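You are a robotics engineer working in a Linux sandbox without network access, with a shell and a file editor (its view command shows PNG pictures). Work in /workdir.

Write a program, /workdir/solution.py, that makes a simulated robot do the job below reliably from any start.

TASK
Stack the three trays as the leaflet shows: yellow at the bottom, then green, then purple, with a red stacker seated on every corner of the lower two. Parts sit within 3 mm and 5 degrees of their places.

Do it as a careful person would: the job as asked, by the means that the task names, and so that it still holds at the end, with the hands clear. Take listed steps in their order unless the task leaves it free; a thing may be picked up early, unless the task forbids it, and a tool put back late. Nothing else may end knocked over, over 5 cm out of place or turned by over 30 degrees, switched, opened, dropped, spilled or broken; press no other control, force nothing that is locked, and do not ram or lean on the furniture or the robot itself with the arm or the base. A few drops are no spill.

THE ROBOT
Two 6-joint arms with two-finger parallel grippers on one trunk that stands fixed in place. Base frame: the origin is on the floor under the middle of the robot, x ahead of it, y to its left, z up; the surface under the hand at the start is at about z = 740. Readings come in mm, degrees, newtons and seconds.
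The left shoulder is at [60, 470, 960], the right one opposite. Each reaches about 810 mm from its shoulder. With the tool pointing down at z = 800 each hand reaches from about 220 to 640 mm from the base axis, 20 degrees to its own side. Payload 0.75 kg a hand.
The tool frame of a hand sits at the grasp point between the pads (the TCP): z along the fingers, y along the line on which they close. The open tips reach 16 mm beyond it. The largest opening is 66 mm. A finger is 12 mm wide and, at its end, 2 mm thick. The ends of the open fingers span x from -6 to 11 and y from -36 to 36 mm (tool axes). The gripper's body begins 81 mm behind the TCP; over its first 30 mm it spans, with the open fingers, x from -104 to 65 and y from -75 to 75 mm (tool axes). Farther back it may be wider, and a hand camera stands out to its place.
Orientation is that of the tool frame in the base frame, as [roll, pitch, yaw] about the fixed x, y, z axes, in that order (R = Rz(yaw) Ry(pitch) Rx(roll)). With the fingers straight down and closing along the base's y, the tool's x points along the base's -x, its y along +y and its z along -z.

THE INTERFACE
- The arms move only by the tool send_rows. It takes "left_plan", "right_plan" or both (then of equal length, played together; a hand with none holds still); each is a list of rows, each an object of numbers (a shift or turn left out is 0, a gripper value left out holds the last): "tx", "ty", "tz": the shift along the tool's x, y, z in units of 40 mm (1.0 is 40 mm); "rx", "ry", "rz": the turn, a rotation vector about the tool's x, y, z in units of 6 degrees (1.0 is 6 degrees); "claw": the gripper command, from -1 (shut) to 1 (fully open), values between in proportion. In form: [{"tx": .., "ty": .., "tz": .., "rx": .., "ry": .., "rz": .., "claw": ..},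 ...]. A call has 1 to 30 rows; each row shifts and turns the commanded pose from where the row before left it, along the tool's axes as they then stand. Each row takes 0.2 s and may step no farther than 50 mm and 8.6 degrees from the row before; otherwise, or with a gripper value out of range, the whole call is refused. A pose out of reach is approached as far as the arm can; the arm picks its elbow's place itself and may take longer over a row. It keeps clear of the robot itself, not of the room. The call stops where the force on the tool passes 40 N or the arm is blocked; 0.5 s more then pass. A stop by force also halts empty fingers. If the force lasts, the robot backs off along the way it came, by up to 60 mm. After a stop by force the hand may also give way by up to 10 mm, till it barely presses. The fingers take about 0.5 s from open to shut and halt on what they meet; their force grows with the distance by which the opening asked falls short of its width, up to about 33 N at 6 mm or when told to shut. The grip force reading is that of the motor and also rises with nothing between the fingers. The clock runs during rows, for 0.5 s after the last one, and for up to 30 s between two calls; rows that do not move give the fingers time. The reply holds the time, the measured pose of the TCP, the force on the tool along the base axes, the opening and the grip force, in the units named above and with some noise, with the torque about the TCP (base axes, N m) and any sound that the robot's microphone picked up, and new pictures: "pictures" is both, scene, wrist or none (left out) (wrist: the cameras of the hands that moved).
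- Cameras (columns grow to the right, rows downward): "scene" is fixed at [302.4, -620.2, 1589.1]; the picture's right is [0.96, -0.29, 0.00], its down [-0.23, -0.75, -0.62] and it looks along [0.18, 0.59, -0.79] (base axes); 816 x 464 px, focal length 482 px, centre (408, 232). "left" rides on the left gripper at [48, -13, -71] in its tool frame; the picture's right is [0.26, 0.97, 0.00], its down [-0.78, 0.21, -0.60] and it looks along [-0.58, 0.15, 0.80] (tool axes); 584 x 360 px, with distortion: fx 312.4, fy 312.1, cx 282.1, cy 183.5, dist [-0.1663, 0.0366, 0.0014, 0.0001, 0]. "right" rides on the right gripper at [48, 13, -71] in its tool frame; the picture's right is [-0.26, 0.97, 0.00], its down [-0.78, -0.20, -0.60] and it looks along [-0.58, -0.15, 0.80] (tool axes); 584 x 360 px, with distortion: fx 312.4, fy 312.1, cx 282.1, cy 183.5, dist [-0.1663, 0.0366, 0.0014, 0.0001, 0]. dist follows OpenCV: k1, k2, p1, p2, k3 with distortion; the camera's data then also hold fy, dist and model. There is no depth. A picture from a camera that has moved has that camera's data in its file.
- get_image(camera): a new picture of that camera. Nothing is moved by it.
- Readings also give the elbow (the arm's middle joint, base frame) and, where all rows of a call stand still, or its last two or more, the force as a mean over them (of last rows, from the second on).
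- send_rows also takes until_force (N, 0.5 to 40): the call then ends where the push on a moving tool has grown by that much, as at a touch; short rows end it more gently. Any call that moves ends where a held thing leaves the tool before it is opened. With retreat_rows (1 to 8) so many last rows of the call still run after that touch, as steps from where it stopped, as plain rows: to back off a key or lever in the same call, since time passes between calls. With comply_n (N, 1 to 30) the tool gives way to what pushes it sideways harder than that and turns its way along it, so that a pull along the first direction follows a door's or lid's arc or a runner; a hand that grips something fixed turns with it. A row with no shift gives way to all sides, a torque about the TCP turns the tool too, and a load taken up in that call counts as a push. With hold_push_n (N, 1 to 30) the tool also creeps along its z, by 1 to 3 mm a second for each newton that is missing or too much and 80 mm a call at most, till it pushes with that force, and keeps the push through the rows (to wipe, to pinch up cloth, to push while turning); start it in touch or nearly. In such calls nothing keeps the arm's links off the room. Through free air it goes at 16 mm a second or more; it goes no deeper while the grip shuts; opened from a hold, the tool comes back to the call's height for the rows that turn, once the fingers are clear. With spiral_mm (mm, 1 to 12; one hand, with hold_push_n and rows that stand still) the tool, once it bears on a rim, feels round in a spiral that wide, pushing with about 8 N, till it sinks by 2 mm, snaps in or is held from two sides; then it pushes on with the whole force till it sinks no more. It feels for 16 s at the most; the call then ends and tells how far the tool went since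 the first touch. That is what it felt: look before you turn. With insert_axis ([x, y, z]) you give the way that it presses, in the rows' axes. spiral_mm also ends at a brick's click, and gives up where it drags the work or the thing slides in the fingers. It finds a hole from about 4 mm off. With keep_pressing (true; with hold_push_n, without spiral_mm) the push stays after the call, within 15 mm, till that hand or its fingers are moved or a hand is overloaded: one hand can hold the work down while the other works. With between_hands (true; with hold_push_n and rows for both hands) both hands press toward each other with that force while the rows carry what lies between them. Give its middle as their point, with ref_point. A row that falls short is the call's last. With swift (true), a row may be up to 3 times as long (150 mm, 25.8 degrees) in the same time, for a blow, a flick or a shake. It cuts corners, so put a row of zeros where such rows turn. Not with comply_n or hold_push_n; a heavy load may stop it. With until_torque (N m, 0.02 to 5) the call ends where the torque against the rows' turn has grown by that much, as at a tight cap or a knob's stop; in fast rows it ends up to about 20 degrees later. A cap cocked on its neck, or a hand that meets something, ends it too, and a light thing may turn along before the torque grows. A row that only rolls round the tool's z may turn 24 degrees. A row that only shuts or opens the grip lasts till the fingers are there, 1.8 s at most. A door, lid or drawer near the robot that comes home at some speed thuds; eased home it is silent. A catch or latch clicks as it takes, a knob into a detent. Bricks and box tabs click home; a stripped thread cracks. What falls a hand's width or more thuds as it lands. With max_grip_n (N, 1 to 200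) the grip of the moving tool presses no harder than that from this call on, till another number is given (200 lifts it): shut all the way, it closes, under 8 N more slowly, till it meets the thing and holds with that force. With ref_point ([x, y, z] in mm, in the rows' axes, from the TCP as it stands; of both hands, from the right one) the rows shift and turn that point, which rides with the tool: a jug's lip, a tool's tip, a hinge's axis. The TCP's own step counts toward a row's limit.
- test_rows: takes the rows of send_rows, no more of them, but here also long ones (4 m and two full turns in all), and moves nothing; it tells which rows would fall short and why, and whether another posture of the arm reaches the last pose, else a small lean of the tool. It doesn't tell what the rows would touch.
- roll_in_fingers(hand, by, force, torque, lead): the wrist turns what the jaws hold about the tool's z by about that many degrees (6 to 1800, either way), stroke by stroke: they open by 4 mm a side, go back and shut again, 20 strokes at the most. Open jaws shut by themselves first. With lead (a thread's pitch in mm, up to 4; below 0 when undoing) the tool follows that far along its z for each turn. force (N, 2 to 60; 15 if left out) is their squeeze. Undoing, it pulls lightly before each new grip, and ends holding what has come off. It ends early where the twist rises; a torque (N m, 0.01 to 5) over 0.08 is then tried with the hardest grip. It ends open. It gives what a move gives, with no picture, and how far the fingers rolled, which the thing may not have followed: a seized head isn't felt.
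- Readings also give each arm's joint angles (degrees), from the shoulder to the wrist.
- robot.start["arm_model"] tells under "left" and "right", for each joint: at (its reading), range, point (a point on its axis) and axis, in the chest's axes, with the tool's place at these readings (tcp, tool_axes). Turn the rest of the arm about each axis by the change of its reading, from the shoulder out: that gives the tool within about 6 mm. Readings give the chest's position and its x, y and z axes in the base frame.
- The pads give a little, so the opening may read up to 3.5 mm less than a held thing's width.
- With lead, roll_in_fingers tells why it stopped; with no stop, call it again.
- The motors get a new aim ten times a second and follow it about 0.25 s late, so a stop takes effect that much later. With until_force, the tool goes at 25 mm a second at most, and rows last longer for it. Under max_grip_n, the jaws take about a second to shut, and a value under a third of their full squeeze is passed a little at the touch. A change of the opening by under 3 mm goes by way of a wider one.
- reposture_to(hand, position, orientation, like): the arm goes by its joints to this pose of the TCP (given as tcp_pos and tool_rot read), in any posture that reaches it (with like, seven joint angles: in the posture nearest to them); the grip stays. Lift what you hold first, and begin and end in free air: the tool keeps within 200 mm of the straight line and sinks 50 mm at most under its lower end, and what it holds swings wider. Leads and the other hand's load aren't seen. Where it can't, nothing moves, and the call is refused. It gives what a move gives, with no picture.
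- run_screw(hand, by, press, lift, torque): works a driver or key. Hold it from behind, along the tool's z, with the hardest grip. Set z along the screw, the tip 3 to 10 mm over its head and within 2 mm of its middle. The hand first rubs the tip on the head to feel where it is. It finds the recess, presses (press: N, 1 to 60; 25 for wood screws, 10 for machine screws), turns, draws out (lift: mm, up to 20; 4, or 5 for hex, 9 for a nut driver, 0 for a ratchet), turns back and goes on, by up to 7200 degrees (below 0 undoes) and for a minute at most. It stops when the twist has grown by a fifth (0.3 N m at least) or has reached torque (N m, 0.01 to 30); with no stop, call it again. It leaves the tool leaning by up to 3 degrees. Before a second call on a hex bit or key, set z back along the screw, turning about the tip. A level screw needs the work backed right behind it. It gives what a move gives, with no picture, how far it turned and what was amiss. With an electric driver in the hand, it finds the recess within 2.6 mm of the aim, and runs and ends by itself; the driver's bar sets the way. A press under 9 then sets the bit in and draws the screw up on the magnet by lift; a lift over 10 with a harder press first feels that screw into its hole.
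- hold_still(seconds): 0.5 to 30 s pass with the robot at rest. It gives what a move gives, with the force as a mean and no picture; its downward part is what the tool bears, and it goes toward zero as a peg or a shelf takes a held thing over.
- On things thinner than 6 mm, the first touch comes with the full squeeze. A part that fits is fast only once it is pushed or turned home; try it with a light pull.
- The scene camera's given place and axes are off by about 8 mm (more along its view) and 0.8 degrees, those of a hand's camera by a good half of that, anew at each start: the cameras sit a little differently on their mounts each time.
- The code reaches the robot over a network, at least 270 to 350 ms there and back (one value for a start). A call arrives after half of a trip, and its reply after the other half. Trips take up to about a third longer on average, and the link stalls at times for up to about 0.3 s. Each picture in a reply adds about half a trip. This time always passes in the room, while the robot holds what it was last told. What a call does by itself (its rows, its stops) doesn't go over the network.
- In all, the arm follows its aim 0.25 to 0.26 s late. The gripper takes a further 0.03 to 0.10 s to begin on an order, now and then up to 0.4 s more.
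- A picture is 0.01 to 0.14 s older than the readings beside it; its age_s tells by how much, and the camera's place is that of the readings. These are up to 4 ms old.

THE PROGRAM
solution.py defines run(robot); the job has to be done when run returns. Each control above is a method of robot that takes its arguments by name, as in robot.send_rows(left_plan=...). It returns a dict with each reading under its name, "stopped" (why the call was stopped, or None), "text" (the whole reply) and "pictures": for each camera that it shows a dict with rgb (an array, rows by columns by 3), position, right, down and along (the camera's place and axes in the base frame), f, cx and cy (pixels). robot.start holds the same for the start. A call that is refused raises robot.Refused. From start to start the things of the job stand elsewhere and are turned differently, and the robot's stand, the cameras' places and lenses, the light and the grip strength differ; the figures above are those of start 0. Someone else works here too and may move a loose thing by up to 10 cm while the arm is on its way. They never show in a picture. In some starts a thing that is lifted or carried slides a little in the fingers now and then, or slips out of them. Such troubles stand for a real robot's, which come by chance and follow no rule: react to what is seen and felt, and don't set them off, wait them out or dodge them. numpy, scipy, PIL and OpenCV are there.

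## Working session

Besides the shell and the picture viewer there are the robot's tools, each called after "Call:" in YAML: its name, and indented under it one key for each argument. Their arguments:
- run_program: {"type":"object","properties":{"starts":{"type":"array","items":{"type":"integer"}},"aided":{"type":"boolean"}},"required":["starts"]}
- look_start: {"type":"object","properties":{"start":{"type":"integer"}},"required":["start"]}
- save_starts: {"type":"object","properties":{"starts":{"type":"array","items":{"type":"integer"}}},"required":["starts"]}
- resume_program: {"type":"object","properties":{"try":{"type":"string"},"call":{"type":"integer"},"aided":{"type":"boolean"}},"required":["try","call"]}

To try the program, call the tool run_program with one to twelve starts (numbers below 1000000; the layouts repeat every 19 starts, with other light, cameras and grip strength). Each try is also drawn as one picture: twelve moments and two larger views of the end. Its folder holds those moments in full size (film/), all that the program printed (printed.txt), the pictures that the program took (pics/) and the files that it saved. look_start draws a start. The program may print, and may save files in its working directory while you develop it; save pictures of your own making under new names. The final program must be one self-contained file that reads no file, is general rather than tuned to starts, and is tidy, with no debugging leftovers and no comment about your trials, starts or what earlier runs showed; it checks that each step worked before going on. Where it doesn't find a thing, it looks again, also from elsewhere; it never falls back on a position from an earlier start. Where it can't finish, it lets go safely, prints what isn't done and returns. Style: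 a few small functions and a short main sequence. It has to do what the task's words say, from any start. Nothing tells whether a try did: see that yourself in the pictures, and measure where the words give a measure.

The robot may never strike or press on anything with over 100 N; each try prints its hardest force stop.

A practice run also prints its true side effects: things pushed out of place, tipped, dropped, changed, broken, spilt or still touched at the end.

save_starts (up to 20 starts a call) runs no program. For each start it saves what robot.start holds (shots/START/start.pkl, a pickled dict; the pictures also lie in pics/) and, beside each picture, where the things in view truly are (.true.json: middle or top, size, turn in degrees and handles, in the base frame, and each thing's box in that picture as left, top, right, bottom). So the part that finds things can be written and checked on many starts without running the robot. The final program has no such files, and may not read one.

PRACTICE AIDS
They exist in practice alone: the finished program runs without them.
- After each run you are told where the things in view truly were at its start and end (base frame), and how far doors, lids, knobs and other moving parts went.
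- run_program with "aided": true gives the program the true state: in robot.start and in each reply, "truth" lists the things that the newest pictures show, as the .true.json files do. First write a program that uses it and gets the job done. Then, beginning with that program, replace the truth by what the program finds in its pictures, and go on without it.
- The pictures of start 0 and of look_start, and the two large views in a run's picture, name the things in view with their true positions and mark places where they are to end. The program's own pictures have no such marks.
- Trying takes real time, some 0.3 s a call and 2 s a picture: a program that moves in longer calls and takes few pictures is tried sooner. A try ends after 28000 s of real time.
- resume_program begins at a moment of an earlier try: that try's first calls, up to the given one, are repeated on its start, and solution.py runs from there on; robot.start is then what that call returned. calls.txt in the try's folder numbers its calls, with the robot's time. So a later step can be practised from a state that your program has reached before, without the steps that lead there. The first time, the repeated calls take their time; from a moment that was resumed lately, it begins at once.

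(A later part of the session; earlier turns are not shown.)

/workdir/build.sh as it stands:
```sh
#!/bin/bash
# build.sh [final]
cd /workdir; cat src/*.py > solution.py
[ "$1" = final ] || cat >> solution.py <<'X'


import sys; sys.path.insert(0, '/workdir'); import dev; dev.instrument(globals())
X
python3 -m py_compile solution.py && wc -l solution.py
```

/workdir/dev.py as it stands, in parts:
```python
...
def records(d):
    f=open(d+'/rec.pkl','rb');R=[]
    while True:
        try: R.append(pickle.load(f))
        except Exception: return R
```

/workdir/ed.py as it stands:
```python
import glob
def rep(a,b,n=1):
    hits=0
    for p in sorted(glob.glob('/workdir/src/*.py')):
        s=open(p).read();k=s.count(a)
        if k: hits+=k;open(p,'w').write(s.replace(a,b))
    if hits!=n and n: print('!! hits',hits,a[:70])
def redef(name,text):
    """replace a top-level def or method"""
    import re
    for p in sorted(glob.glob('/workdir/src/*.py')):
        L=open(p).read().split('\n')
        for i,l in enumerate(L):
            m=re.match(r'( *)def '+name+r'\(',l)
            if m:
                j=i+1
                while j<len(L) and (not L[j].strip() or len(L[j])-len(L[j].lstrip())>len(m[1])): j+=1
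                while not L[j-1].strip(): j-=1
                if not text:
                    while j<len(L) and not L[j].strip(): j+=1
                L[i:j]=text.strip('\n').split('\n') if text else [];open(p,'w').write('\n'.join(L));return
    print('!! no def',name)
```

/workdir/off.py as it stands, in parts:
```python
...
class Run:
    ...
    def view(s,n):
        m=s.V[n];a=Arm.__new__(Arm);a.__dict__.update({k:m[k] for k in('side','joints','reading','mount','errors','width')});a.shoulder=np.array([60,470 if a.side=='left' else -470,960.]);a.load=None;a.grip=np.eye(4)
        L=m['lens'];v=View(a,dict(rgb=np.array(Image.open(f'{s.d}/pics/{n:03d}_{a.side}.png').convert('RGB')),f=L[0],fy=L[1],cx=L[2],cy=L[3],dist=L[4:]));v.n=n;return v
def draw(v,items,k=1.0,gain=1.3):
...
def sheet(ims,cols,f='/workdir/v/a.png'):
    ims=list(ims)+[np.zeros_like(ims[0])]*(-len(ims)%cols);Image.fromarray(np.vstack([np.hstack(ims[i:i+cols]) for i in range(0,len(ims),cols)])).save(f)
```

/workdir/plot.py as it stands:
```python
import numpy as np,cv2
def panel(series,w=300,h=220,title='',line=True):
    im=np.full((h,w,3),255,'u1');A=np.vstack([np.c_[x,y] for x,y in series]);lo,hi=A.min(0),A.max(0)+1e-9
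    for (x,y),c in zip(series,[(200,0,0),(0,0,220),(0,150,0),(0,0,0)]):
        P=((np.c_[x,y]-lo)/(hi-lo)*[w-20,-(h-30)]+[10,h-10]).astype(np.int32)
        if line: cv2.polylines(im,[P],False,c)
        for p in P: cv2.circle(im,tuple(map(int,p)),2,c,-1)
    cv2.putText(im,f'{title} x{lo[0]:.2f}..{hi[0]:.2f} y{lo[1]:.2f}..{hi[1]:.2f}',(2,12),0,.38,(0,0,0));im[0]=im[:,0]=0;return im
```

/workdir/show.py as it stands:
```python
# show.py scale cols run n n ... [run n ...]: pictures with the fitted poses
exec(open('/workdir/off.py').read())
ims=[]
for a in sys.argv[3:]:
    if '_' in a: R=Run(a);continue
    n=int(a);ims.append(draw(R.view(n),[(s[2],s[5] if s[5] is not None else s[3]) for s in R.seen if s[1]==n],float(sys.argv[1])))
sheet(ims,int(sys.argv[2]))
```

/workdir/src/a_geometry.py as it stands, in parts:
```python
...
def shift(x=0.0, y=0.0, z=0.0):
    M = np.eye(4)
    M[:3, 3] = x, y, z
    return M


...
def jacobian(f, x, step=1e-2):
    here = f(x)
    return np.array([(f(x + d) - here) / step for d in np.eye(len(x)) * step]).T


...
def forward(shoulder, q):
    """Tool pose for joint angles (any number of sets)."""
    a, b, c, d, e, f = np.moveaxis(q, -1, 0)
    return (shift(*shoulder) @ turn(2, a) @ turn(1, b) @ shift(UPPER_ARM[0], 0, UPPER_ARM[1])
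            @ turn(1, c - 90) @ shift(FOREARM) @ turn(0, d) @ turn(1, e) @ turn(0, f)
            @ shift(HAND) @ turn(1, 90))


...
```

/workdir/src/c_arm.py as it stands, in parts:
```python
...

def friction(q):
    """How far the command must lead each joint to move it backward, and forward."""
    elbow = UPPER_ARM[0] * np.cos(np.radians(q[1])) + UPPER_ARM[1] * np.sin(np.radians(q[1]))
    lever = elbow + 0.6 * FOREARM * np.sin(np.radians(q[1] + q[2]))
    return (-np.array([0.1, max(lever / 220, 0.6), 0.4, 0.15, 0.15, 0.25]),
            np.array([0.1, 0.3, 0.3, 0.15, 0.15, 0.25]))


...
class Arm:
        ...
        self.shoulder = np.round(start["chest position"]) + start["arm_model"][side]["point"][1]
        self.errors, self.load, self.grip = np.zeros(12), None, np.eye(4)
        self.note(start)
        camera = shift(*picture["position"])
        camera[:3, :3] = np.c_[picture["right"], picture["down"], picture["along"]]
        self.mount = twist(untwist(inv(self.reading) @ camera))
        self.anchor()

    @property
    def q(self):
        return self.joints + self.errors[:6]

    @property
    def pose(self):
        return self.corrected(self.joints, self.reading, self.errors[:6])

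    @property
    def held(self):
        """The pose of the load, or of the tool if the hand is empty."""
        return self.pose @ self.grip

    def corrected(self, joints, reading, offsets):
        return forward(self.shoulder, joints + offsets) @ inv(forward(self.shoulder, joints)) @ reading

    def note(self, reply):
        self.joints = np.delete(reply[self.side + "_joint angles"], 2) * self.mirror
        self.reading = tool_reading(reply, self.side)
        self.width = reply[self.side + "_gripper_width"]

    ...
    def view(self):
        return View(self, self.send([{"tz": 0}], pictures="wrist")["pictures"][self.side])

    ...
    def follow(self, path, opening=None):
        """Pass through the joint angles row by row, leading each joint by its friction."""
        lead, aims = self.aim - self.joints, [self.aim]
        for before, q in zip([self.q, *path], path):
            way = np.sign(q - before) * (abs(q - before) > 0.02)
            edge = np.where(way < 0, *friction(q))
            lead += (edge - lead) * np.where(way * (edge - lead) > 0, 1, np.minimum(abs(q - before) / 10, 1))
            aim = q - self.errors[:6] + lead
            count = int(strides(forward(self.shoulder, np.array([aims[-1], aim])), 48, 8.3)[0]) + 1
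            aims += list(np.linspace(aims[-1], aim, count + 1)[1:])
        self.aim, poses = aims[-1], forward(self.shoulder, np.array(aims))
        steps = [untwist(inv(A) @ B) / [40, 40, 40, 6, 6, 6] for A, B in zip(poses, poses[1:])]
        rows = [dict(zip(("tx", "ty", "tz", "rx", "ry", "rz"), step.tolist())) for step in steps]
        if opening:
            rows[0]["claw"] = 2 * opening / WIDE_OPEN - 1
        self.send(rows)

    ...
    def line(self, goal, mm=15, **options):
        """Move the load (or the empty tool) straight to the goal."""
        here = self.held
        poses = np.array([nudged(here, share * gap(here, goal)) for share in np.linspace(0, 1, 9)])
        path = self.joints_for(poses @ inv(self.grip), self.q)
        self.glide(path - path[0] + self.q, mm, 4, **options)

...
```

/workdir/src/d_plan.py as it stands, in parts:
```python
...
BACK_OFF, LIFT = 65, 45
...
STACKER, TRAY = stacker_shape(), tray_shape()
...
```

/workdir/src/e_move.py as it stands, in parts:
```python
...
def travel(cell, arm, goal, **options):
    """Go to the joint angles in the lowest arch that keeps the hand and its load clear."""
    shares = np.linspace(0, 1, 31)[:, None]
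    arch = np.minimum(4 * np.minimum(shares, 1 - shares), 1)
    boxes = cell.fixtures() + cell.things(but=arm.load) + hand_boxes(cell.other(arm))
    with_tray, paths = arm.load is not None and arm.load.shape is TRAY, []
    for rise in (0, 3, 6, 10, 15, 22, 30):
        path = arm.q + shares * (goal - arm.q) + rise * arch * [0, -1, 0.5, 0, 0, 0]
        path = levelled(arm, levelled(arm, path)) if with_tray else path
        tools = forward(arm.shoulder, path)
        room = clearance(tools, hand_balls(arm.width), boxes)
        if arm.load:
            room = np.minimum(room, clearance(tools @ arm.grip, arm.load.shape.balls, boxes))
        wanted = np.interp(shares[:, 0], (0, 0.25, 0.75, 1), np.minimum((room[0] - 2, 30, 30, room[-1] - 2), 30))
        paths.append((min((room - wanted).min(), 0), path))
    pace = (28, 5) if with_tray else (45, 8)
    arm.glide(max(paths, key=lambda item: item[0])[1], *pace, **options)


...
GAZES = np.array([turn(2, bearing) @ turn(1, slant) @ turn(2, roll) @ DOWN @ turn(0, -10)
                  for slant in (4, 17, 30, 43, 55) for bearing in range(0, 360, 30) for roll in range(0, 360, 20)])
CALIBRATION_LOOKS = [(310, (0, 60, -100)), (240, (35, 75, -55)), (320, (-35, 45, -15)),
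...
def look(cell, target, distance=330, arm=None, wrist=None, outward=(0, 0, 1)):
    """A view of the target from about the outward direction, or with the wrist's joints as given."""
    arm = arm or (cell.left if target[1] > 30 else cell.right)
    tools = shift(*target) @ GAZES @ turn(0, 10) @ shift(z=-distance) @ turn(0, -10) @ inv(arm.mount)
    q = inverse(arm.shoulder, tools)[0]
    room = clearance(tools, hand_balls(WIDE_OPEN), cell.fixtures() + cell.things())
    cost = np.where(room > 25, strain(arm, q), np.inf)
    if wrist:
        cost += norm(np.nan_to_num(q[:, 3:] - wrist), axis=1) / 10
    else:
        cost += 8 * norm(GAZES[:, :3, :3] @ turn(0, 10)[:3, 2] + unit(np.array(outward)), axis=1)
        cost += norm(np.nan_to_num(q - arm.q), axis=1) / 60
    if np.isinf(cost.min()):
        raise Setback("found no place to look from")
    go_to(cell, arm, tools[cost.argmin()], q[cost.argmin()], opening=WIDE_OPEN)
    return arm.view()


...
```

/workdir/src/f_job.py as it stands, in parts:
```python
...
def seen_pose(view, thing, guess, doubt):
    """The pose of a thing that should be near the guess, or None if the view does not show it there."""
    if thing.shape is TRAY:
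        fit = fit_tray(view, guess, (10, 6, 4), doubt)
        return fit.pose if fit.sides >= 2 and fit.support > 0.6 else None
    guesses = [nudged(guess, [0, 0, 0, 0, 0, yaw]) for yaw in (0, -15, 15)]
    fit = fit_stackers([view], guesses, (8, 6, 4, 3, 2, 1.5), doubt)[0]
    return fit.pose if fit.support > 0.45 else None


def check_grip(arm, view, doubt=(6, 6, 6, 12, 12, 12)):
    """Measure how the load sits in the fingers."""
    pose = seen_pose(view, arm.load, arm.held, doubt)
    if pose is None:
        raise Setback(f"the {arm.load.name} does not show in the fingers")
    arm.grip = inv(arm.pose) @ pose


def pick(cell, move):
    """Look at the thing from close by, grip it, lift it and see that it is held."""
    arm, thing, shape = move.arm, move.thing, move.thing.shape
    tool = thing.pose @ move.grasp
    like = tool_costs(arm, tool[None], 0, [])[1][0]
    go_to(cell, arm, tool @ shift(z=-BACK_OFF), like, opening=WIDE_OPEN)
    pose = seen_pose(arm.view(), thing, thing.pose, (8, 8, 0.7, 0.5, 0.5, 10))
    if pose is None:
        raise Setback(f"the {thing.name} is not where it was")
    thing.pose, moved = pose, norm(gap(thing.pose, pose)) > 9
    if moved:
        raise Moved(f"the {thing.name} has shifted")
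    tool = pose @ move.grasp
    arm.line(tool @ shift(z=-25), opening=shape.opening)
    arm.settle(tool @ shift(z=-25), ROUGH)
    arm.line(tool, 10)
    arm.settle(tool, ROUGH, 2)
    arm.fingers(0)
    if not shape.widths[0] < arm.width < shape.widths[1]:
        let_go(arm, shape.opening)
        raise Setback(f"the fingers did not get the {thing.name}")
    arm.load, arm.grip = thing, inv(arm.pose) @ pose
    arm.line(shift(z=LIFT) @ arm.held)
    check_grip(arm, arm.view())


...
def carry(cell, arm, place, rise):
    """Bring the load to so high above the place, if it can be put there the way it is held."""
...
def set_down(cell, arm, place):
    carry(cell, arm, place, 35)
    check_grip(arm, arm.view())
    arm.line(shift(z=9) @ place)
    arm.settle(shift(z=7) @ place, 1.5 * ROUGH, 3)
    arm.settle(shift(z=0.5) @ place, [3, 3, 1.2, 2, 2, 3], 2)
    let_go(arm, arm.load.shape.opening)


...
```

Call:
run_program:
  starts: [1,5]
  aided: true

```text
start 1: the program ran to its end; ended at 136 s after 77 calls; force stops 0; side effects: st tray0 is still touched; picture: runs/012_start1/film.png
truly, at the start (base frame, mm): egg tray middle [481.0, -74.0, 755.0], turned -180.0 degrees; pea soup tray middle [523.0, 316.0, 765.0], turned -93.0 degrees; berry puree tray middle [347.0, 325.0, 765.0], turned -93.0 degrees; corner stacker middle [336.0, -215.0, 776.0], turned -95.0 degrees; corner stacker middle [347.0, -310.0, 776.0], turned -169.0 degrees; corner stacker middle [281.0, -375.0, 776.0], turned -152.0 degrees; corner stacker middle [425.0, -264.0, 776.0], turned 73.0 degrees; corner stacker middle [432.0, -362.0, 776.0], turned 62.0 degrees; corner stacker middle [583.0, -190.0, 761.0], turned 127.0 degrees; corner stacker middle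 [499.0, -344.0, 776.0], turned 52.0 degrees; corner stacker middle [498.0, -443.0, 761.0], turned -45.0 degrees; green mat middle [479.0, -15.0, 742.0], turned -90.0 degrees; stacker board middle [402.0, -294.0, 747.0], turned -95.0 degrees; tray board middle [435.0, 321.0, 747.0], turned -93.0 degrees; stacking leaflet middle [769.0, 19.0, 873.0], turned -99.0 degrees
truly, at the end (base frame, mm): egg tray middle [476.0, -77.0, 781.0], turned -180.0 degrees; pea soup tray middle [523.0, 316.0, 765.0], turned -93.0 degrees; berry puree tray middle [347.0, 325.0, 765.0], turned -93.0 degrees; corner stacker middle [336.0, -215.0, 776.0], turned -95.0 degrees; corner stacker middle [347.0, -310.0, 776.0], turned -169.0 degrees; corner stacker middle [281.0, -375.0, 776.0], turned -152.0 degrees; corner stacker middle [425.0, -264.0, 776.0], turned 73.0 degrees; corner stacker middle [432.0, -362.0, 776.0], turned 62.0 degrees; corner stacker middle [583.0, -190.0, 761.0], turned 127.0 degrees; corner stacker middle [499.0, -344.0, 776.0], turned 52.0 degrees; corner stacker middle [498.0, -443.0, 761.0], turned -45.0 degrees; green mat middle [479.0, -15.0, 743.0], turned -90.0 degrees; stacker board middle [402.0, -294.0, 747.0], turned -95.0 degrees; tray board middle [435.0, 321.0, 747.0], turned -93.0 degrees; stacking leaflet middle [769.0, 19.0, 873.0], turned -99.0 degrees
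EXC Setback('the yellow tray does not show in the fingers')
t 135.9 calls 77

start 5: the program ran to its end; ended at 138 s after 76 calls; force stops 0; side effects: st tray0 is still touched; picture: runs/012_start5/film.png
truly, at the start (base frame, mm): egg tray middle [470.0, 39.0, 755.0], turned -85.0 degrees; pea soup tray middle [518.0, 387.0, 765.0], turned -83.0 degrees; berry puree tray middle [343.0, 367.0, 765.0], turned -83.0 degrees; corner stacker middle [345.0, -107.0, 757.0], turned -10.0 degrees; corner stacker middle [348.0, -267.0, 776.0], turned 2.0 degrees; corner stacker middle [325.0, -354.0, 776.0], turned 77.0 degrees; corner stacker middle [417.0, -248.0, 776.0], turned -79.0 degrees; corner stacker middle [423.0, -337.0, 776.0], turned 92.0 degrees; corner stacker middle [562.0, -197.0, 761.0], turned -58.0 degrees; corner stacker middle [522.0, -300.0, 776.0], turned -80.0 degrees; corner stacker middle [525.0, -364.0, 776.0], turned -144.0 degrees; stacker board middle [420.0, -265.0, 747.0], turned -88.0 degrees; green mat middle [470.0, 39.0, 742.0], turned -85.0 degrees
truly, at the end (base frame, mm): egg tray middle [467.0, 43.0, 781.0], turned -85.0 degrees; pea soup tray middle [518.0, 387.0, 765.0], turned -83.0 degrees; berry puree tray middle [343.0, 367.0, 765.0], turned -83.0 degrees; corner stacker middle [345.0, -107.0, 757.0], turned -10.0 degrees; corner stacker middle [348.0, -267.0, 776.0], turned 2.0 degrees; corner stacker middle [325.0, -354.0, 776.0], turned 77.0 degrees; corner stacker middle [417.0, -248.0, 776.0], turned -79.0 degrees; corner stacker middle [423.0, -337.0, 776.0], turned 92.0 degrees; corner stacker middle [562.0, -197.0, 761.0], turned -58.0 degrees; corner stacker middle [522.0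, -300.0, 776.0], turned -80.0 degrees; corner stacker middle [525.0, -364.0, 776.0], turned -144.0 degrees; green mat middle [470.0, 39.0, 743.0], turned -85.0 degrees; stacker board middle [420.0, -265.0, 747.0], turned -88.0 degrees; tray board middle [430.0, 377.0, 747.0], turned -83.0 degrees; stacking leaflet middle [754.0, 103.0, 873.0], turned -82.0 degrees
EXC Setback('the yellow tray does not show in the fingers')
t 138.1 calls 76
```

```bash
cd /workdir; cut -c1-210 runs/012_start1/trace.txt | tail -90
```

```text
   7   12.6    travel left [-63  57  35  13  77 -58] [-2.3  1.4 -9.5  0.9  0.6 -0. ]
   9   16.3    travel left [-36  26  88 -46  55   2] [-1.7  2.1 -8.5  1.   0.6 -0.2]
  11   19.7    travel left [-31  59  44 -42  80  42] [-1.7  2.2 -9.4  0.8  0.7  0.2]
  13   25.0    travel left [-61  25  83  37  49  77] [-1.8  1.3 -9.5  1.   0.8  0.2]
  15   27.8    travel left [-51  41  59  10  58  95] [-2.1  1.8 -8.8  0.9  0.5 -0.2]
  17   31.6    travel left [-25   5 100   0  75  90] [-1.4 -1.1 -5.9  0.4  0.6 -0.2]
  18   36.0    travel right [ 37  22  81  -3  63 -93] [-3.  -2.1 -7.3 -0.6  0.8 -0.1]
  20   40.4    travel right [ 19  45  71  41  79 -60] [-2.1 -0.6 -7.4 -0.6  0.5  0.1]
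  22   44.7    travel right [ 64  14 103 -36  59  -6] [-0.7 -1.2 -5.9 -0.5  0.9 -0.3]
  24   48.1    travel right [ 61  39  69 -24  75  28] [-2.6 -2.  -8.9 -0.8  0.6  0.3]
  26   53.3    travel right [36 13 96 31 46 80] [-0.5 -0.4 -7.5 -0.8  0.8  0.3]
  28   56.5    travel right [53 34 69 -5 63 97] [-1.7 -1.7 -9.1 -0.6  0.8 -0.2]
  29   57.6    calibrate [ 1.   0.5  0.8 41.   1.   0.6  1.5  1.1  1.   1.2  0.6  1. ] [-0.8 -0.1  0.3 -0.  -1.2 -3.3 -2.   1.6 -7.6  0.1 -0.3 -0.2] [ 0.6  0.6 -0.5 -3.   2.1 -0.1 -3.4  2.5  8.9  0.  -0.2 -0.2]
  30   61.6    travel right [ 48  34  56  21  76 100] [ -1.2   0.5 -11.8  -1.1   0.6   0. ]
  32   64.7    travel right [32 47 38 26 69 90] [ -1.5  -2.1 -11.9  -0.9   1.3   0.1]
  34   67.5    travel right [ 21  45  37  24  81 105] [ 2.   0.1 -8.4 -0.3  0.2 -0. ]
  36   70.5    travel right [27 37 50 24 93 84] [ 0.5  0.1 -6.9 -0.4  0.6 -0.2]
  38   73.9    travel right [36 25 72 23 98 53] [ 1.  -0.1 -5.1 -0.4  0.3 -0.2]
  40   76.9    travel right [19 11 92 17 97 35] [ 0.6  0.6 -3.7 -0.3  0.8  0.1]
  42   79.6    travel right [10 22 75 22 93 44] [-1.7 -0.8 -7.9 -0.5  0.9  0.1]
  44   83.0    travel right [ 6 39 48 26 87 81] [-2.   0.5 -8.9  0.   1.2  0.2]
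  46   86.0    travel right [-8 35 53 25 87 76] [-1.9 -0.1 -9.3 -0.   1.4  0.2]
  48   88.8    travel right [-9 23 74 23 95 56] [ 0.3  1.4 -4.1 -0.2  0.4 -0.2]
  50   91.8    travel right [-10   3 103  18  95  34] [-1.5 -0.5 -3.9  0.   0.7 -0. ]
  52   95.7    travel left [-55  18  81  27  76 103] [-1.   1.4 -6.6  0.7  0.6  0.2]
  54   98.6    travel left [-39  40  45  24  77 133] [-4.1  1.4 -8.7  0.9  1.2  0.2]
  56  101.4    travel left [-30  37  50  25  83 134] [ -1.    1.  -11.2   0.6   1.2  -0.3]
  58  104.6    travel left [-45  12  90  25  89  88] [-0.6 -0.6 -5.3  0.7  0.9  0.4]
  60  107.5    travel left [-28   6 100  25  91  74] [-1.5 -1.3 -3.8  0.1  0.3 -0.1]
  62  110.7    travel left [-17  27  68  28  81 103] [-1.7 -1.6 -7.6  0.3  0.9 -0. ]
  63  111.7    found [ 420.3 -269.5  778.2] y72.6 t1.4 sup 0.65 lead 29
  63  111.7    found [ 494.9 -349.7  776.8] y52.9 t0.6 sup 0.72 lead 57
  63  111.7    found [ 342.6 -314.7  779.1] y-170.4 t0.6 sup 0.70 lead 15
  63  111.7    found [ 578.8 -195.5  763. ] y126.6 t1.3 sup 0.72 lead 58
  63  111.7    found [ 493.8 -448.   760.9] y-45.0 t3.1 sup 0.68 lead 30
  63  111.7    found [ 276.  -380.1  778.5] y-153.5 t1.2 sup 0.76 lead 50
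  63  111.7    found [ 427.  -366.4  777.3] y62.2 t1.1 sup 0.68 lead 34
  63  111.7    found [ 331.8 -220.4  778.8] y-94.5 t0.3 sup 0.67 lead 34
  63  111.7  mat [476. -20. 745.] y90.0 t0.0 set()
  63  111.7    yellow tray [476.5 -79.6 765. ] y0.5 t0.5
  63  111.7    green tray [523.1 309.2 774.7] y86.9 t0.3
  63  111.7    purple tray [349.  321.2 774.3] y86.8 t0.4
  63  111.7    stacker [ 420.3 -269.5  778.2] y72.6 t1.4
  63  111.7    stacker [ 494.9 -349.7  776.8] y52.9 t0.6
  63  111.7    stacker [ 342.6 -314.7  779.1] y-170.4 t0.6
  63  111.7    stacker [ 578.8 -195.5  763. ] y126.6 t1.3
  63  111.7    stacker [ 493.8 -448.   760.9] y-45.0 t3.1
  63  111.7    stacker [ 276.  -380.1  778.5] y-153.5 t1.2
  63  111.7    stacker [ 427.  -366.4  777.3] y62.2 t1.1
  63  111.7    stacker [ 331.8 -220.4  778.8] y-94.5 t0.3
  63  111.7  PICK right yellow tray [476.5 -79.6 765. ] y0.5 t0.5 tool [ 481.9 -153.3  770.7] y-179.4 t171.6 to [473.   0. 765.] y-90.0 t0.0 True
  64  120.5    travel right [34 50 55  5 82 33] [-4.4 -2.6 -8.7 -0.8  1.1  0.2]
  65  121.5    seen yellow tray [477.5 -79.1 765. ] y0.4 t0.4 [ 1.   0.5  0.  -0.1 -0.  -0.1] sides 2 sup 0.78  | err [-3.6 -5.1 -0. ] y-180.0 t0
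  66  123.3    line [-1.7 -1.  -6.5 -0.4  0.8  0.2] lead [ 0.1 -0.6  0.6  0.1 -0.5  0. ]
  67  124.3    step [-3.3 -2.7 -8.2 -0.8  1.1  0.1] lead [ 0.1 -2.7  0.2 -0.   0.1  0.3]
  68  125.3    step [-2.5 -1.8 -4.9 -0.7  0.8 -0.4] lead [ 0.1 -3.2  0.2  0.2 -0.6 -0.2]
  69  126.3    step [ 0.5  1.9  1.9  0.5 -0.4  0.2] lead [-0.2 -2.8  0.  -0.  -0.1  0. ]
  70  127.4    step [-3.3 -2.  -8.2 -0.7  0.9 -0. ] lead [-0.3 -0.6  0.   0.  -0.2 -0.1]
  71  128.4    step [-3.6 -2.6 -9.1 -0.8  1.1 -0.1] lead [-0.3 -3.   0.   0.2 -0.6 -0.4]
  72  129.5    step [-0.4 -0.8 -1.   0.1  0.2 -0.1] lead [-0.2 -3.   0.1 -0.1 -0.7 -0.2]
  73  131.1    line [-0.2 -1.8 -1.9 -0.2  0.4  0.2] lead [ 0.2  0.   0.2 -0.1 -0.7  0.2]
  74  132.1    step [-0.3 -0.7 -1.4  0.   0.  -0.4] lead [ 0.4 -1.9 -0.2  0.2 -0.3 -0. ]
  75  133.1    fingers 0 2.8
  76  134.9    line [ -5.1  -3.9 -17.8  -1.3   1.7  -0.3] lead [ 0.2 -3.7 -0.6 -0.1 -0.  -0.1]
  77  135.9    seen yellow tray None  sides 1 sup 0.95 
  77  135.9    SETBACK the yellow tray does not show in the fingers
  77  135.9  Traceback (most recent call last):
  File "/workdir/dev.py", line 64, in main
    try: run(Robot(robot))
         ~~~^^^^^^^^^^^^^^
  File "solution.py", line 1166, in run
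    next_step(cell)
    ~~~~~~~~~^^^^^^
  File "solution.py", line 1154, in next_step
    move_tray(cell, cell.top, site, set_down)
    ~~~~~~~~~^^^^^^^^^^^^^^^^^^^^^^^^^^^^^^^^
  File "solution.py", line 1126, in move_tray
    pick(cell, move)
    ~~~~^^^^^^^^^^^^
  File "/workdir/dev.py", line 35, in g
    try: r=f(*a,**k)
           ~^^^^^^^^
  File "solution.py", line 1029, in pick
    check_grip(arm, arm.view())
    ~~~~~~~~~~^^^^^^^^^^^^^^^^^
  File "solution.py", line 1002, in check_grip
    raise Setback(f"the {arm.load.name} does not show in the fingers")
<run_path>.Setback: the yellow tray does not show in the fingers

  77  135.9  END
```

```bash
cd /workdir && cat > t5.py <<'E'
exec(open('off.py').read())
from plot import panel
D=[]
for d in sum([sorted(glob.glob(f'runs/{a}')) for a in sys.argv[1:]],[]):
    R=dev.records(d);prev={};rep={r[1]:r[3] for r in R if r[0]=='reply'}
    for r in R:
        if r[0]=='follow':
            _,n,side,path,k,lead,q=r
            if n-1 not in rep: continue
            m=np.array([-1,1,1,-1,1,-1]) if side=='left' else 1
            moved=np.delete(np.subtract(rep[n][side+'_joint angles'],rep[n-1][side+'_joint angles']),2)*m
            last=path[-1]-path[0] if k>1 else moved
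            w=rep[n][side+'_gripper_width'];D.append([k>1,w<6,*q,*lead,*np.where(abs(moved)>(1.5 if k>1 else .25),np.sign(last)*(abs(last)>.05),0)])
D=np.array(D);np.save('v/D.npy',D);q=D[:,2:8];lead=D[:,8:14];way=D[:,14:20]
r=59.55*np.cos(np.radians(q[:,1]))+300*np.sin(np.radians(q[:,1]));r2=300*np.sin(np.radians(q[:,1]+q[:,2]));lever=r+.6*r2
ims=[]
for j in range(6):
    x=lever if j==1 else q[:,j]
    S=[(x[m],lead[m,j]) for m in [(way[:,j]==w)&(D[:,1]==t) for t in(0,1) for w in(-1,1)]]
    ims.append(panel(S,title=f'j{j+1}',line=False))
    print(j+1,*[f"{'step long'.split()[L]}{'/tray'*t}{w:+d} {np.median(lead[m,j]):.2f}±{lead[m,j].std():.2f}({m.sum()})" for t in(0,1) for L in(1,0) for w in(-1,1) for m in[(way[:,j]==w)&(D[:,1]==t)&(D[:,0]==L)] if m.any()])
for w in(-1,1):
    m=(way[:,1]==w)&(D[:,1]==0);p=np.polyfit(lever[m]/100,lead[m,1],1);print(w,p,(lead[m,1]-np.polyval(p,lever[m]/100)).std())
sheet(ims,3)
E
python3 t5.py '012*'; python3 show.py 1 2 012_start1 65 77 012_start5 76 012_start1 10; cp v/a.png v/b.png; python3 t5.py '012*' >/dev/null; grep calib runs/012_start5/trace.txt
```

```text
1 long-1 -0.16±0.13(31) long+1 0.16±0.11(30)
2 long-1 -2.36±0.30(31) long+1 -0.26±0.24(34) step-1 -2.94±0.48(4) step+1 -0.58±0.00(1) long/tray-1 -3.55±0.16(2)
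3 long-1 -0.92±0.43(32) long+1 0.08±0.39(35) step-1 -0.07±0.00(1) step+1 0.02±0.19(2)
4 long-1 -0.28±0.27(27) long+1 0.31±0.19(26) step-1 0.02±0.00(1) step+1 -0.03±0.03(2)
5 long-1 -0.31±0.27(30) long+1 0.37±0.29(31) step-1 -0.50±0.21(5) step+1 -0.19±0.41(3) long/tray+1 0.10±0.15(2)
6 long-1 -0.25±0.17(25) long+1 0.35±0.18(36) step-1 -0.07±0.11(3) step+1 -0.05±0.08(5)
-1 [-0.37 -1.13] 0.2612636166360338
1 [-0.16  0.41] 0.23358318732013927
  30   60.3    calibrate [ 0.8  1.   2.  49.   1.2  1.2  1.7  1.4  1.4  1.2  1.   1.4] [ 0.5 -0.1 -0.3 -2.4 -3.1 -0.   0.4 -3.7  5.5 -0.1  0.1  0.1] [-1.8 -0.5 -0.   3.4 -0.8  0.3  1.3  4.1  1.9  0.4  0.1  0.1]Traceback (most recent call last):
  File "/workdir/show.py", line 6, in <module>
    n=int(a);ims.append(draw(R.view(n),[(s[2],s[5] if s[5] is not None else s[3]) for s in R.seen if s[1]==n],float(sys.argv[1])))
                             ~~~~~~^^^
  File "<string>", line 11, in view
    fp = builtins.open(filename, "rb")
FileNotFoundError: [Errno 2] No such file or directory: '/workdir/runs/012_start1/pics/077_right.png'
```

View /workdir/v/b.png

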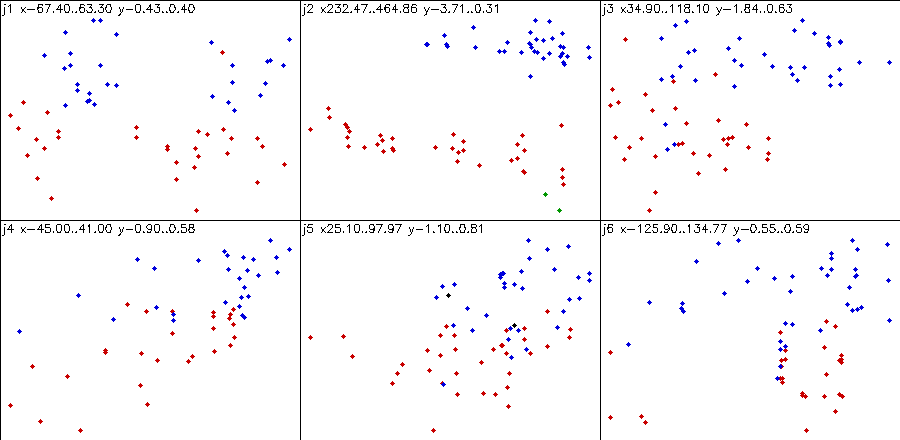

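```bash
cd /workdir && ls runs/012_start1/pics/*.png | xargs -n1 basename | tr '\n' ' '; cat > t6.py <<'E'
exec(open('off.py').read())
D=np.load('v/D.npy');q=D[:,2:8];lead=D[:,8:14];way=D[:,14:20]
J=np.array([jacobian(lambda q:(forward([0,0,0],q)@shift(-12,0,-110))[2:3,3],a)[0] for a in q])
for t in (0,1):
 for j in range(6):
    m=(way[:,j]!=0)&(D[:,1]==t)
    if m.sum()<8: continue
    A=np.c_[J[m,j],way[m,j],way[m,j]*abs(J[m,j])];p=np.linalg.lstsq(A,lead[m,j],rcond=1e-6)[0];print(t,j+1,np.round(p,3).tolist(),(lead[m,j]-A@p).std().round(2),J[m,j].min().round(1),J[m,j].max().round(1))
E
python3 t6.py
```

```text
000_left.png 000_right.png 000_scene.png 005_left.png 007_left.png 010_left.png 012_left.png 015_left.png 018_left.png 020_left.png 024_right.png 027_right.png 030_right.png 032_right.png 035_right.png 037_right.png 040_right.png 042_right.png 045_right.png 047_right.png 050_right.png 052_right.png 055_right.png 057_right.png 060_right.png 062_right.png 065_right.png 067_left.png 070_left.png 072_left.png 075_left.png 077_left.png 080_left.png 083_right.png 097_right.png 0 1 [0.0, 0.16, 0.0] 0.12 0.0 0.0
0 2 [0.155, 0.717, 0.052] 0.24 -10.6 -5.9
0 3 [0.078, 1.108, -0.127] 0.41 -5.9 -4.6
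0 4 [0.306, 0.203, 0.021] 0.18 -1.1 1.0
0 5 [0.364, 0.323, -0.192] 0.29 -0.8 0.4
0 6 [-0.623, 0.211, 0.982] 0.19 -0.1 0.1
```

```bash
cd /workdir && python3 - <<'E'
s=open('off.py').read()
s=s.replace("f'{s.d}/pics/{n:03d}_{a.side}.png'","sorted(glob.glob(s.d+'/pics/*.png'),key=lambda f:int(f.split('/')[-1].split('_')[0]))[3+sorted(s.V).index(n)]")
open('off.py','w').write(s)
E
python3 show.py 1 2 012_start1 65 77 012_start5 76 012_start1 12
```

```text
(no output)
```

View /workdir/v/a.png

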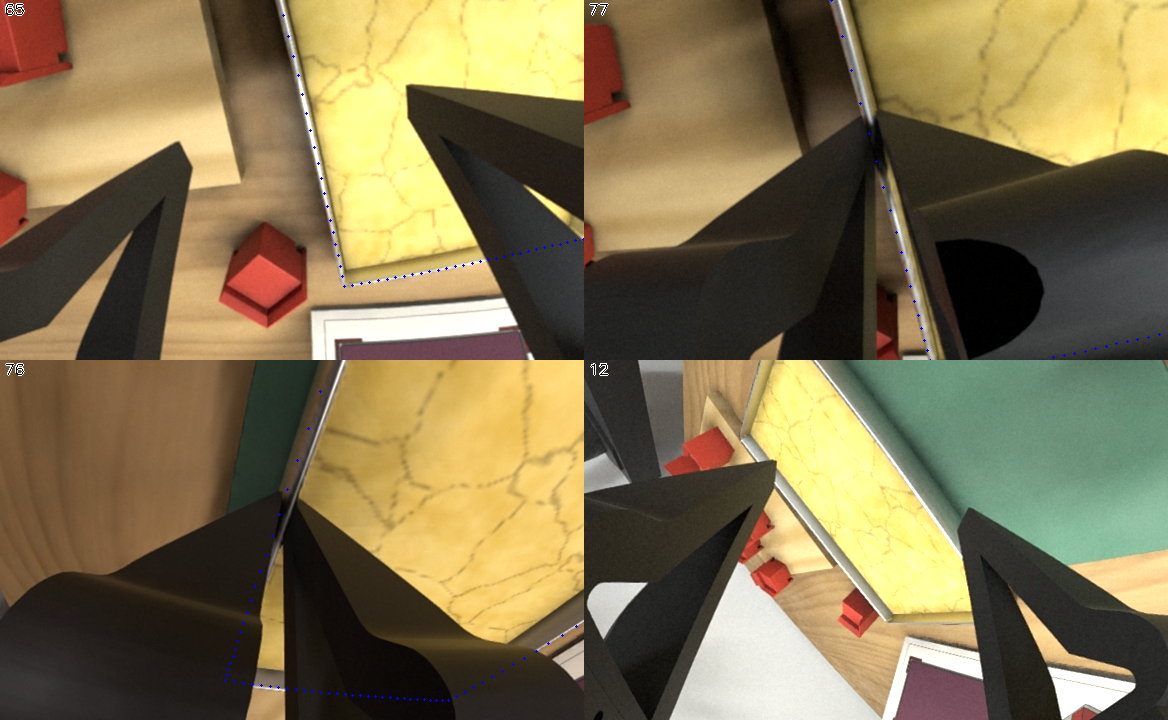

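```bash
cd /workdir && python3 - <<'E'
from ed import *
redef('friction','''
def friction(q, laden):
    """How far the command must lead each joint to move it backward, and forward."""
    heights = (forward((0, 0, 0), q + np.eye(7, 6)) @ shift(-12, 0, -110))[:, 2, 3]
    weight = (heights[:6] - heights[6]) * (1.3 if laden else 1)
    sag = weight * [0, 0.155, 0.08, 0.33, 0.33, 0]
    stick = [0.14, 0.72, 0.42, 0.2, 0.24, 0.25] + abs(weight) * [0, 0.052, 0, 0, 0, 0]
    return sag - stick, sag + stick
''')
rep("*friction(q))","*friction(q, self.has_tray))")
rep('''    def corrected(self''','''    @property
    def has_tray(self):
        return self.load is not None and self.load.shape is TRAY

    def corrected(self''')
rep("    with_tray, paths = arm.load is not None and arm.load.shape is TRAY, []","    paths = []")
rep("if with_tray else","if arm.has_tray else",2)
rep("q[:, 3:] - wrist","q[:, 3:] - wrist * arm.mirror[3:]")
rep("(4, 17, 30, 43, 55)","(4, 17, 30, 43)")
rep("for yaw in (0, -15, 15)]","for yaw in (0, -15, 15, -30, 30)]")
rep('''    arm.load, arm.grip = thing, inv(arm.pose) @ pose
    arm.line(shift(z=LIFT) @ arm.held)
    check_grip(arm, arm.view())''','''    arm.load, arm.grip = thing, inv(move.grasp)
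    arm.line(shift(z=LIFT) @ arm.held)
    if shape is STACKER:
        check_grip(arm, arm.view())''')
rep('''    carry(cell, arm, place, 35)
    check_grip(arm, arm.view())''','''    carry(cell, arm, place, 35)
    if not arm.has_tray:
        check_grip(arm, arm.view())''')
E
./build.sh
```

```text
1180 solution.py
```

Call:
run_program:
  starts: [1,8]
  aided: true

```text
start 1: the program ran to its end; ended at 168 s after 90 calls; force stops 0; side effects: st corner2 is still touched; picture: runs/013_start1/film.png
truly, at the start (base frame, mm): egg tray middle [481.0, -74.0, 755.0], turned -180.0 degrees; pea soup tray middle [523.0, 316.0, 765.0], turned -93.0 degrees; berry puree tray middle [347.0, 325.0, 765.0], turned -93.0 degrees; corner stacker middle [336.0, -215.0, 776.0], turned -95.0 degrees; corner stacker middle [347.0, -310.0, 776.0], turned -169.0 degrees; corner stacker middle [281.0, -375.0, 776.0], turned -152.0 degrees; corner stacker middle [425.0, -264.0, 776.0], turned 73.0 degrees; corner stacker middle [432.0, -362.0, 776.0], turned 62.0 degrees; corner stacker middle [583.0, -190.0, 761.0], turned 127.0 degrees; corner stacker middle [499.0, -344.0, 776.0], turned 52.0 degrees; corner stacker middle [498.0, -443.0, 761.0], turned -45.0 degrees; green mat middle [479.0, -15.0, 742.0], turned -90.0 degrees; stacker board middle [402.0, -294.0, 747.0], turned -95.0 degrees; tray board middle [435.0, 321.0, 747.0], turned -93.0 degrees; stacking leaflet middle [769.0, 19.0, 873.0], turned -99.0 degrees
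truly, at the end (base frame, mm): egg tray middle [474.0, 7.0, 755.0], turned 90.0 degrees; pea soup tray middle [523.0, 316.0, 765.0], turned -93.0 degrees; berry puree tray middle [347.0, 325.0, 765.0], turned -93.0 degrees; corner stacker middle [336.0, -215.0, 776.0], turned -95.0 degrees; corner stacker middle [347.0, -310.0, 776.0], turned -169.0 degrees; corner stacker middle [540.0, -96.0, 805.0], turned 91.0 degrees; corner stacker middle [425.0, -264.0, 776.0], turned 73.0 degrees; corner stacker middle [432.0, -362.0, 776.0], turned 62.0 degrees; corner stacker middle [583.0, -190.0, 761.0], turned 127.0 degrees; corner stacker middle [499.0, -344.0, 776.0], turned 52.0 degrees; corner stacker middle [498.0, -443.0, 761.0], turned -45.0 degrees; green mat middle [479.0, -15.0, 742.0], turned -90.0 degrees; stacker board middle [402.0, -294.0, 747.0], turned -95.0 degrees; stacking leaflet middle [769.0, 19.0, 873.0], turned -99.0 degrees; tray board middle [435.0, 321.0, 747.0], turned -93.0 degrees
EXC Setback('the yellow tray is not where it was')
t 167.9 calls 90

start 8: the program ran to its end; ended at 135 s after 66 calls; force stops 0; side effects: none; picture: runs/013_start8/film.png
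truly, at the start (base frame, mm): egg tray middle [461.0, 36.0, 755.0], turned -88.0 degrees; pea soup tray middle [566.0, 397.0, 765.0], turned 150.0 degrees; berry puree tray middle [338.0, 334.0, 765.0], turned -90.0 degrees; corner stacker middle [383.0, -207.0, 776.0], turned -159.0 degrees; corner stacker middle [408.0, -290.0, 776.0], turned 125.0 degrees; corner stacker middle [386.0, -436.0, 761.0], turned 78.0 degrees; corner stacker middle [455.0, -188.0, 776.0], turned -3.0 degrees; corner stacker middle [436.0, -347.0, 776.0], turned 90.0 degrees; corner stacker middle [539.0, -122.0, 760.0], turned -26.0 degrees; corner stacker middle [583.0, -237.0, 761.0], turned 166.0 degrees; corner stacker middle [536.0, -305.0, 776.0], turned 117.0 degrees; stacker board middle [436.0, -275.0, 747.0], turned -90.0 degrees; green mat middle [461.0, 36.0, 742.0], turned -88.0 degrees; tray board middle [426.0, 334.0, 747.0], turned -90.0 degrees
truly, at the end (base frame, mm): egg tray middle [461.0, 36.0, 755.0], turned -88.0 degrees; pea soup tray middle [566.0, 397.0, 765.0], turned 150.0 degrees; berry puree tray middle [338.0, 334.0, 765.0], turned -90.0 degrees; corner stacker middle [383.0, -207.0, 776.0], turned -159.0 degrees; corner stacker middle [408.0, -290.0, 776.0], turned 125.0 degrees; corner stacker middle [386.0, -436.0, 761.0], turned 78.0 degrees; corner stacker middle [455.0, -188.0, 776.0], turned -3.0 degrees; corner stacker middle [436.0, -347.0, 776.0], turned 90.0 degrees; corner stacker middle [539.0, -122.0, 760.0], turned -26.0 degrees; corner stacker middle [583.0, -237.0, 761.0], turned 166.0 degrees; corner stacker middle [536.0, -305.0, 776.0], turned 117.0 degrees; green mat middle [461.0, 36.0, 742.0], turned -88.0 degrees; tray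 board middle [426.0, 334.0, 747.0], turned -90.0 degrees; stacker board middle [436.0, -275.0, 747.0], turned -90.0 degrees; stacking leaflet middle [764.0, 35.0, 873.0], turned -88.0 degrees
EXC Setback('the yellow tray is not where it was')
t 135.0 calls 66
```

```bash
cd /workdir; grep -A70 -m1 PICK runs/013_start1/trace.txt | cut -c1-190 | sed 's/  */ /g'
```

```text
 64 114.1 PICK right yellow tray [477.5 -79.9 765. ] y0.3 t0.6 tool [ 482.6 -153.7 770.4] y-179.6 t171.7 to [473. 0. 765.] y-90.0 t0.0 True
 65 123.4 travel right [34 50 55 5 82 33] [-3.1 -0.8 -1.5 -0.3 -0. 0.2]
 66 124.4 seen yellow tray [478.3 -79.7 765. ] y0.4 t0.5 [ 0.7 0.2 0. -0.1 -0. 0.1] sides 2 sup 0.79 | err [-2.8 -5.7 0. ] y-180.0 t0
 67 126.2 line [-1.1 -0.5 -4.4 -0.4 0.6 0.2] lead [ 0.1 -0.5 0.3 0.3 -0.5 -0.2]
 68 127.2 step [-2.4 -1.1 -2.9 -0.4 0.6 0. ] lead [-0.2 -2.8 -0.2 0.1 0.3 0.2]
 69 128.2 step [ 0.5 -1. -0.6 -0.3 -0.2 -0.4] lead [-0.2 -2.8 -0.3 0.2 -0.1 -0.2]
 70 129.8 line [-0.6 -0. -1.3 0.1 -0.1 0.3] lead [ 0.2 -0.2 -0.3 0.1 0.2 0.1]
 71 131.0 fingers 0 2.8
 72 132.6 line [-1.6 -2. -3.7 -0.4 0. -0.3] lead [ 0.1 -3.1 -1.9 0.1 0.8 -0.2]
 72 132.6 SET_DOWN
 73 137.4 travel right [ 52 51 58 5 65 140] [-0.9 -0.9 -4. -0.4 0.1 -0. ]
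 74 138.8 line [-1.9 -0.3 -5. -0.4 0.2 0. ] lead [-0.3 -1.1 -0.1 0.3 -0.2 -0.4]
 75 139.8 step [-1.7 0.4 -1.6 0.1 0.2 0.3] lead [-0.4 -0.4 -0.8 0.1 0.3 -0.1]
 76 140.8 step [-1. 0.3 -0.9 -0.1 -0.5 -0.1] lead [ 0.1 -0.4 -0.8 -0.5 -0.5 0.3]
 77 142.0 fingers 12 11.6
 78 144.1 line [-1.4 0.6 -2. -0.1 -0.3 -0. ] lead [-0.3 -2.8 -0.2 0.1 0.7 -0.1]
 78 144.1 set_down ok
 79 146.0 travel right [ 47 33 62 9 58 138] [-1.2 0.3 -0.5 0.1 -0.2 0. ]
 80 147.0 seen yellow tray [472.7 1.8 765.3] y-89.8 t0.1 [-0.3 1.8 0.3 0.1 0.1 0.2] sides 4 sup 0.98 | err [-1.3 -5.2 0.3] y90.0 t0
 80 147.0 PICK right stacker [ 276.3 -379.9 778.5] y-153.4 t0.8 tool [ 281. -377.6 785. ] y-153.1 t158.1 to [ 535.9 -105.7 777.5] y90.2 t0.1 True
 81 152.4 travel right [ 23 13 122 -1 68 -3] [ 1.5 -0.4 2. 0.1 -0.3 -0.1]
 82 153.4 seen stacker [ 276.7 -380. 779.1] y-152.4 t0.4 [ 0.5 -0.1 0.6 -0.4 0.3 1. ] sup 0.90 sc 54 | err [-4.3 -5. 3.1] y-152.0 t0
 83 155.2 line [-1.5 -1.4 -1.7 -0.2 0.1 0.2] lead [ 0.1 0.1 -0.1 0.1 0.2 -0.2]
 84 156.8 line [-1.9 -0.5 -1.5 -0.1 0.3 -0.1] lead [-0.1 0. -0. 0. 0.1 0.2]
 85 157.8 step [-0.1 -0.6 0.2 -0. -0.4 -0. ] lead [-0.2 -1.8 -0.1 0.1 -0.1 0. ]
 86 159.5 fingers 0 33.2
 87 161.3 line [-1.9 -0.6 0.6 -0.1 -0.4 0. ] lead [-0.2 -1.3 -1.4 0.3 0.8 -0.5]
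 88 162.3 seen stacker [ 278.4 -379.9 824.4] y-152.6 t12.0 [ 2. 1. -1.2 7. -8.1 0.1] sup 0.76 sc 41 | err [-2.6 -2.9 6.4] y-152.0 t2
 88 162.3 SEAT_STACKER
 89 166.9 travel right [ 27 50 62 36 59 101] [ 1.1 -1.6 -2.8 0. -0. -0.2]
 90 167.9 seen stacker [ 537.3 -102.7 806.4] y90.7 t16.1 [-0.4 3.9 -6.2 15.7 2.2 0.9] sup 0.88 sc 85 | err [-2.7 -6.7 1.4] y91.0 t15
 90 167.9 seen yellow tray None sides 1 sup 0.81 
 90 167.9 SETBACK the yellow tray is not where it was
 90 167.9 Traceback (most recent call last):
 File "/workdir/dev.py", line 64, in main
 try: run(Robot(robot))
 ~~~^^^^^^^^^^^^^^
 File "solution.py", line 1173, in run
 next_step(cell)
 ~~~~~~~~~^^^^^^
 File "solution.py", line 1163, in next_step
 add_stacker(cell)
 ~~~~~~~~~~~^^^^^^
 File "solution.py", line 1149, in add_stacker
 seat_stacker(cell, move.arm, corner)
 ~~~~~~~~~~~~^^^^^^^^^^^^^^^^^^^^^^^^
 File "/workdir/dev.py", line 35, in g
 try: r=f(*a,**k)
 ~^^^^^^^^
 File "solution.py", line 1090, in seat_stacker
 seat = seat_in(view)
 File "solution.py", line 1082, in seat_in
 raise Setback(f"the {tray.name} is not where it was")
<run_path>.Setback: the yellow tray is not where it was

 90 167.9 END
```

```bash
cd /workdir && grep -A6 -m1 PICK runs/013_start8/trace.txt | cut -c1-190 | sed 's/  */ /g'; python3 show.py 1 2 013_start1 82 88 90 013_start8 66
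```

```text
 64 122.3 PICK left yellow tray [464.9 41.4 764.7] y92.5 t0.2 tool [391.3 35.6 770.5] y92.5 t179.8 to [464. 15. 765.] y92.0 t0.0 True
 65 134.0 travel left [-53 47 60 0 73 35] [ 1.1 0.6 -0.2 -0.4 -0.3 0.2]
 66 135.0 seen yellow tray None sides 2 sup 0.58 
 66 135.0 SETBACK the yellow tray is not where it was
 66 135.0 Traceback (most recent call last):
 File "/workdir/dev.py", line 64, in main
 try: run(Robot(robot))
```

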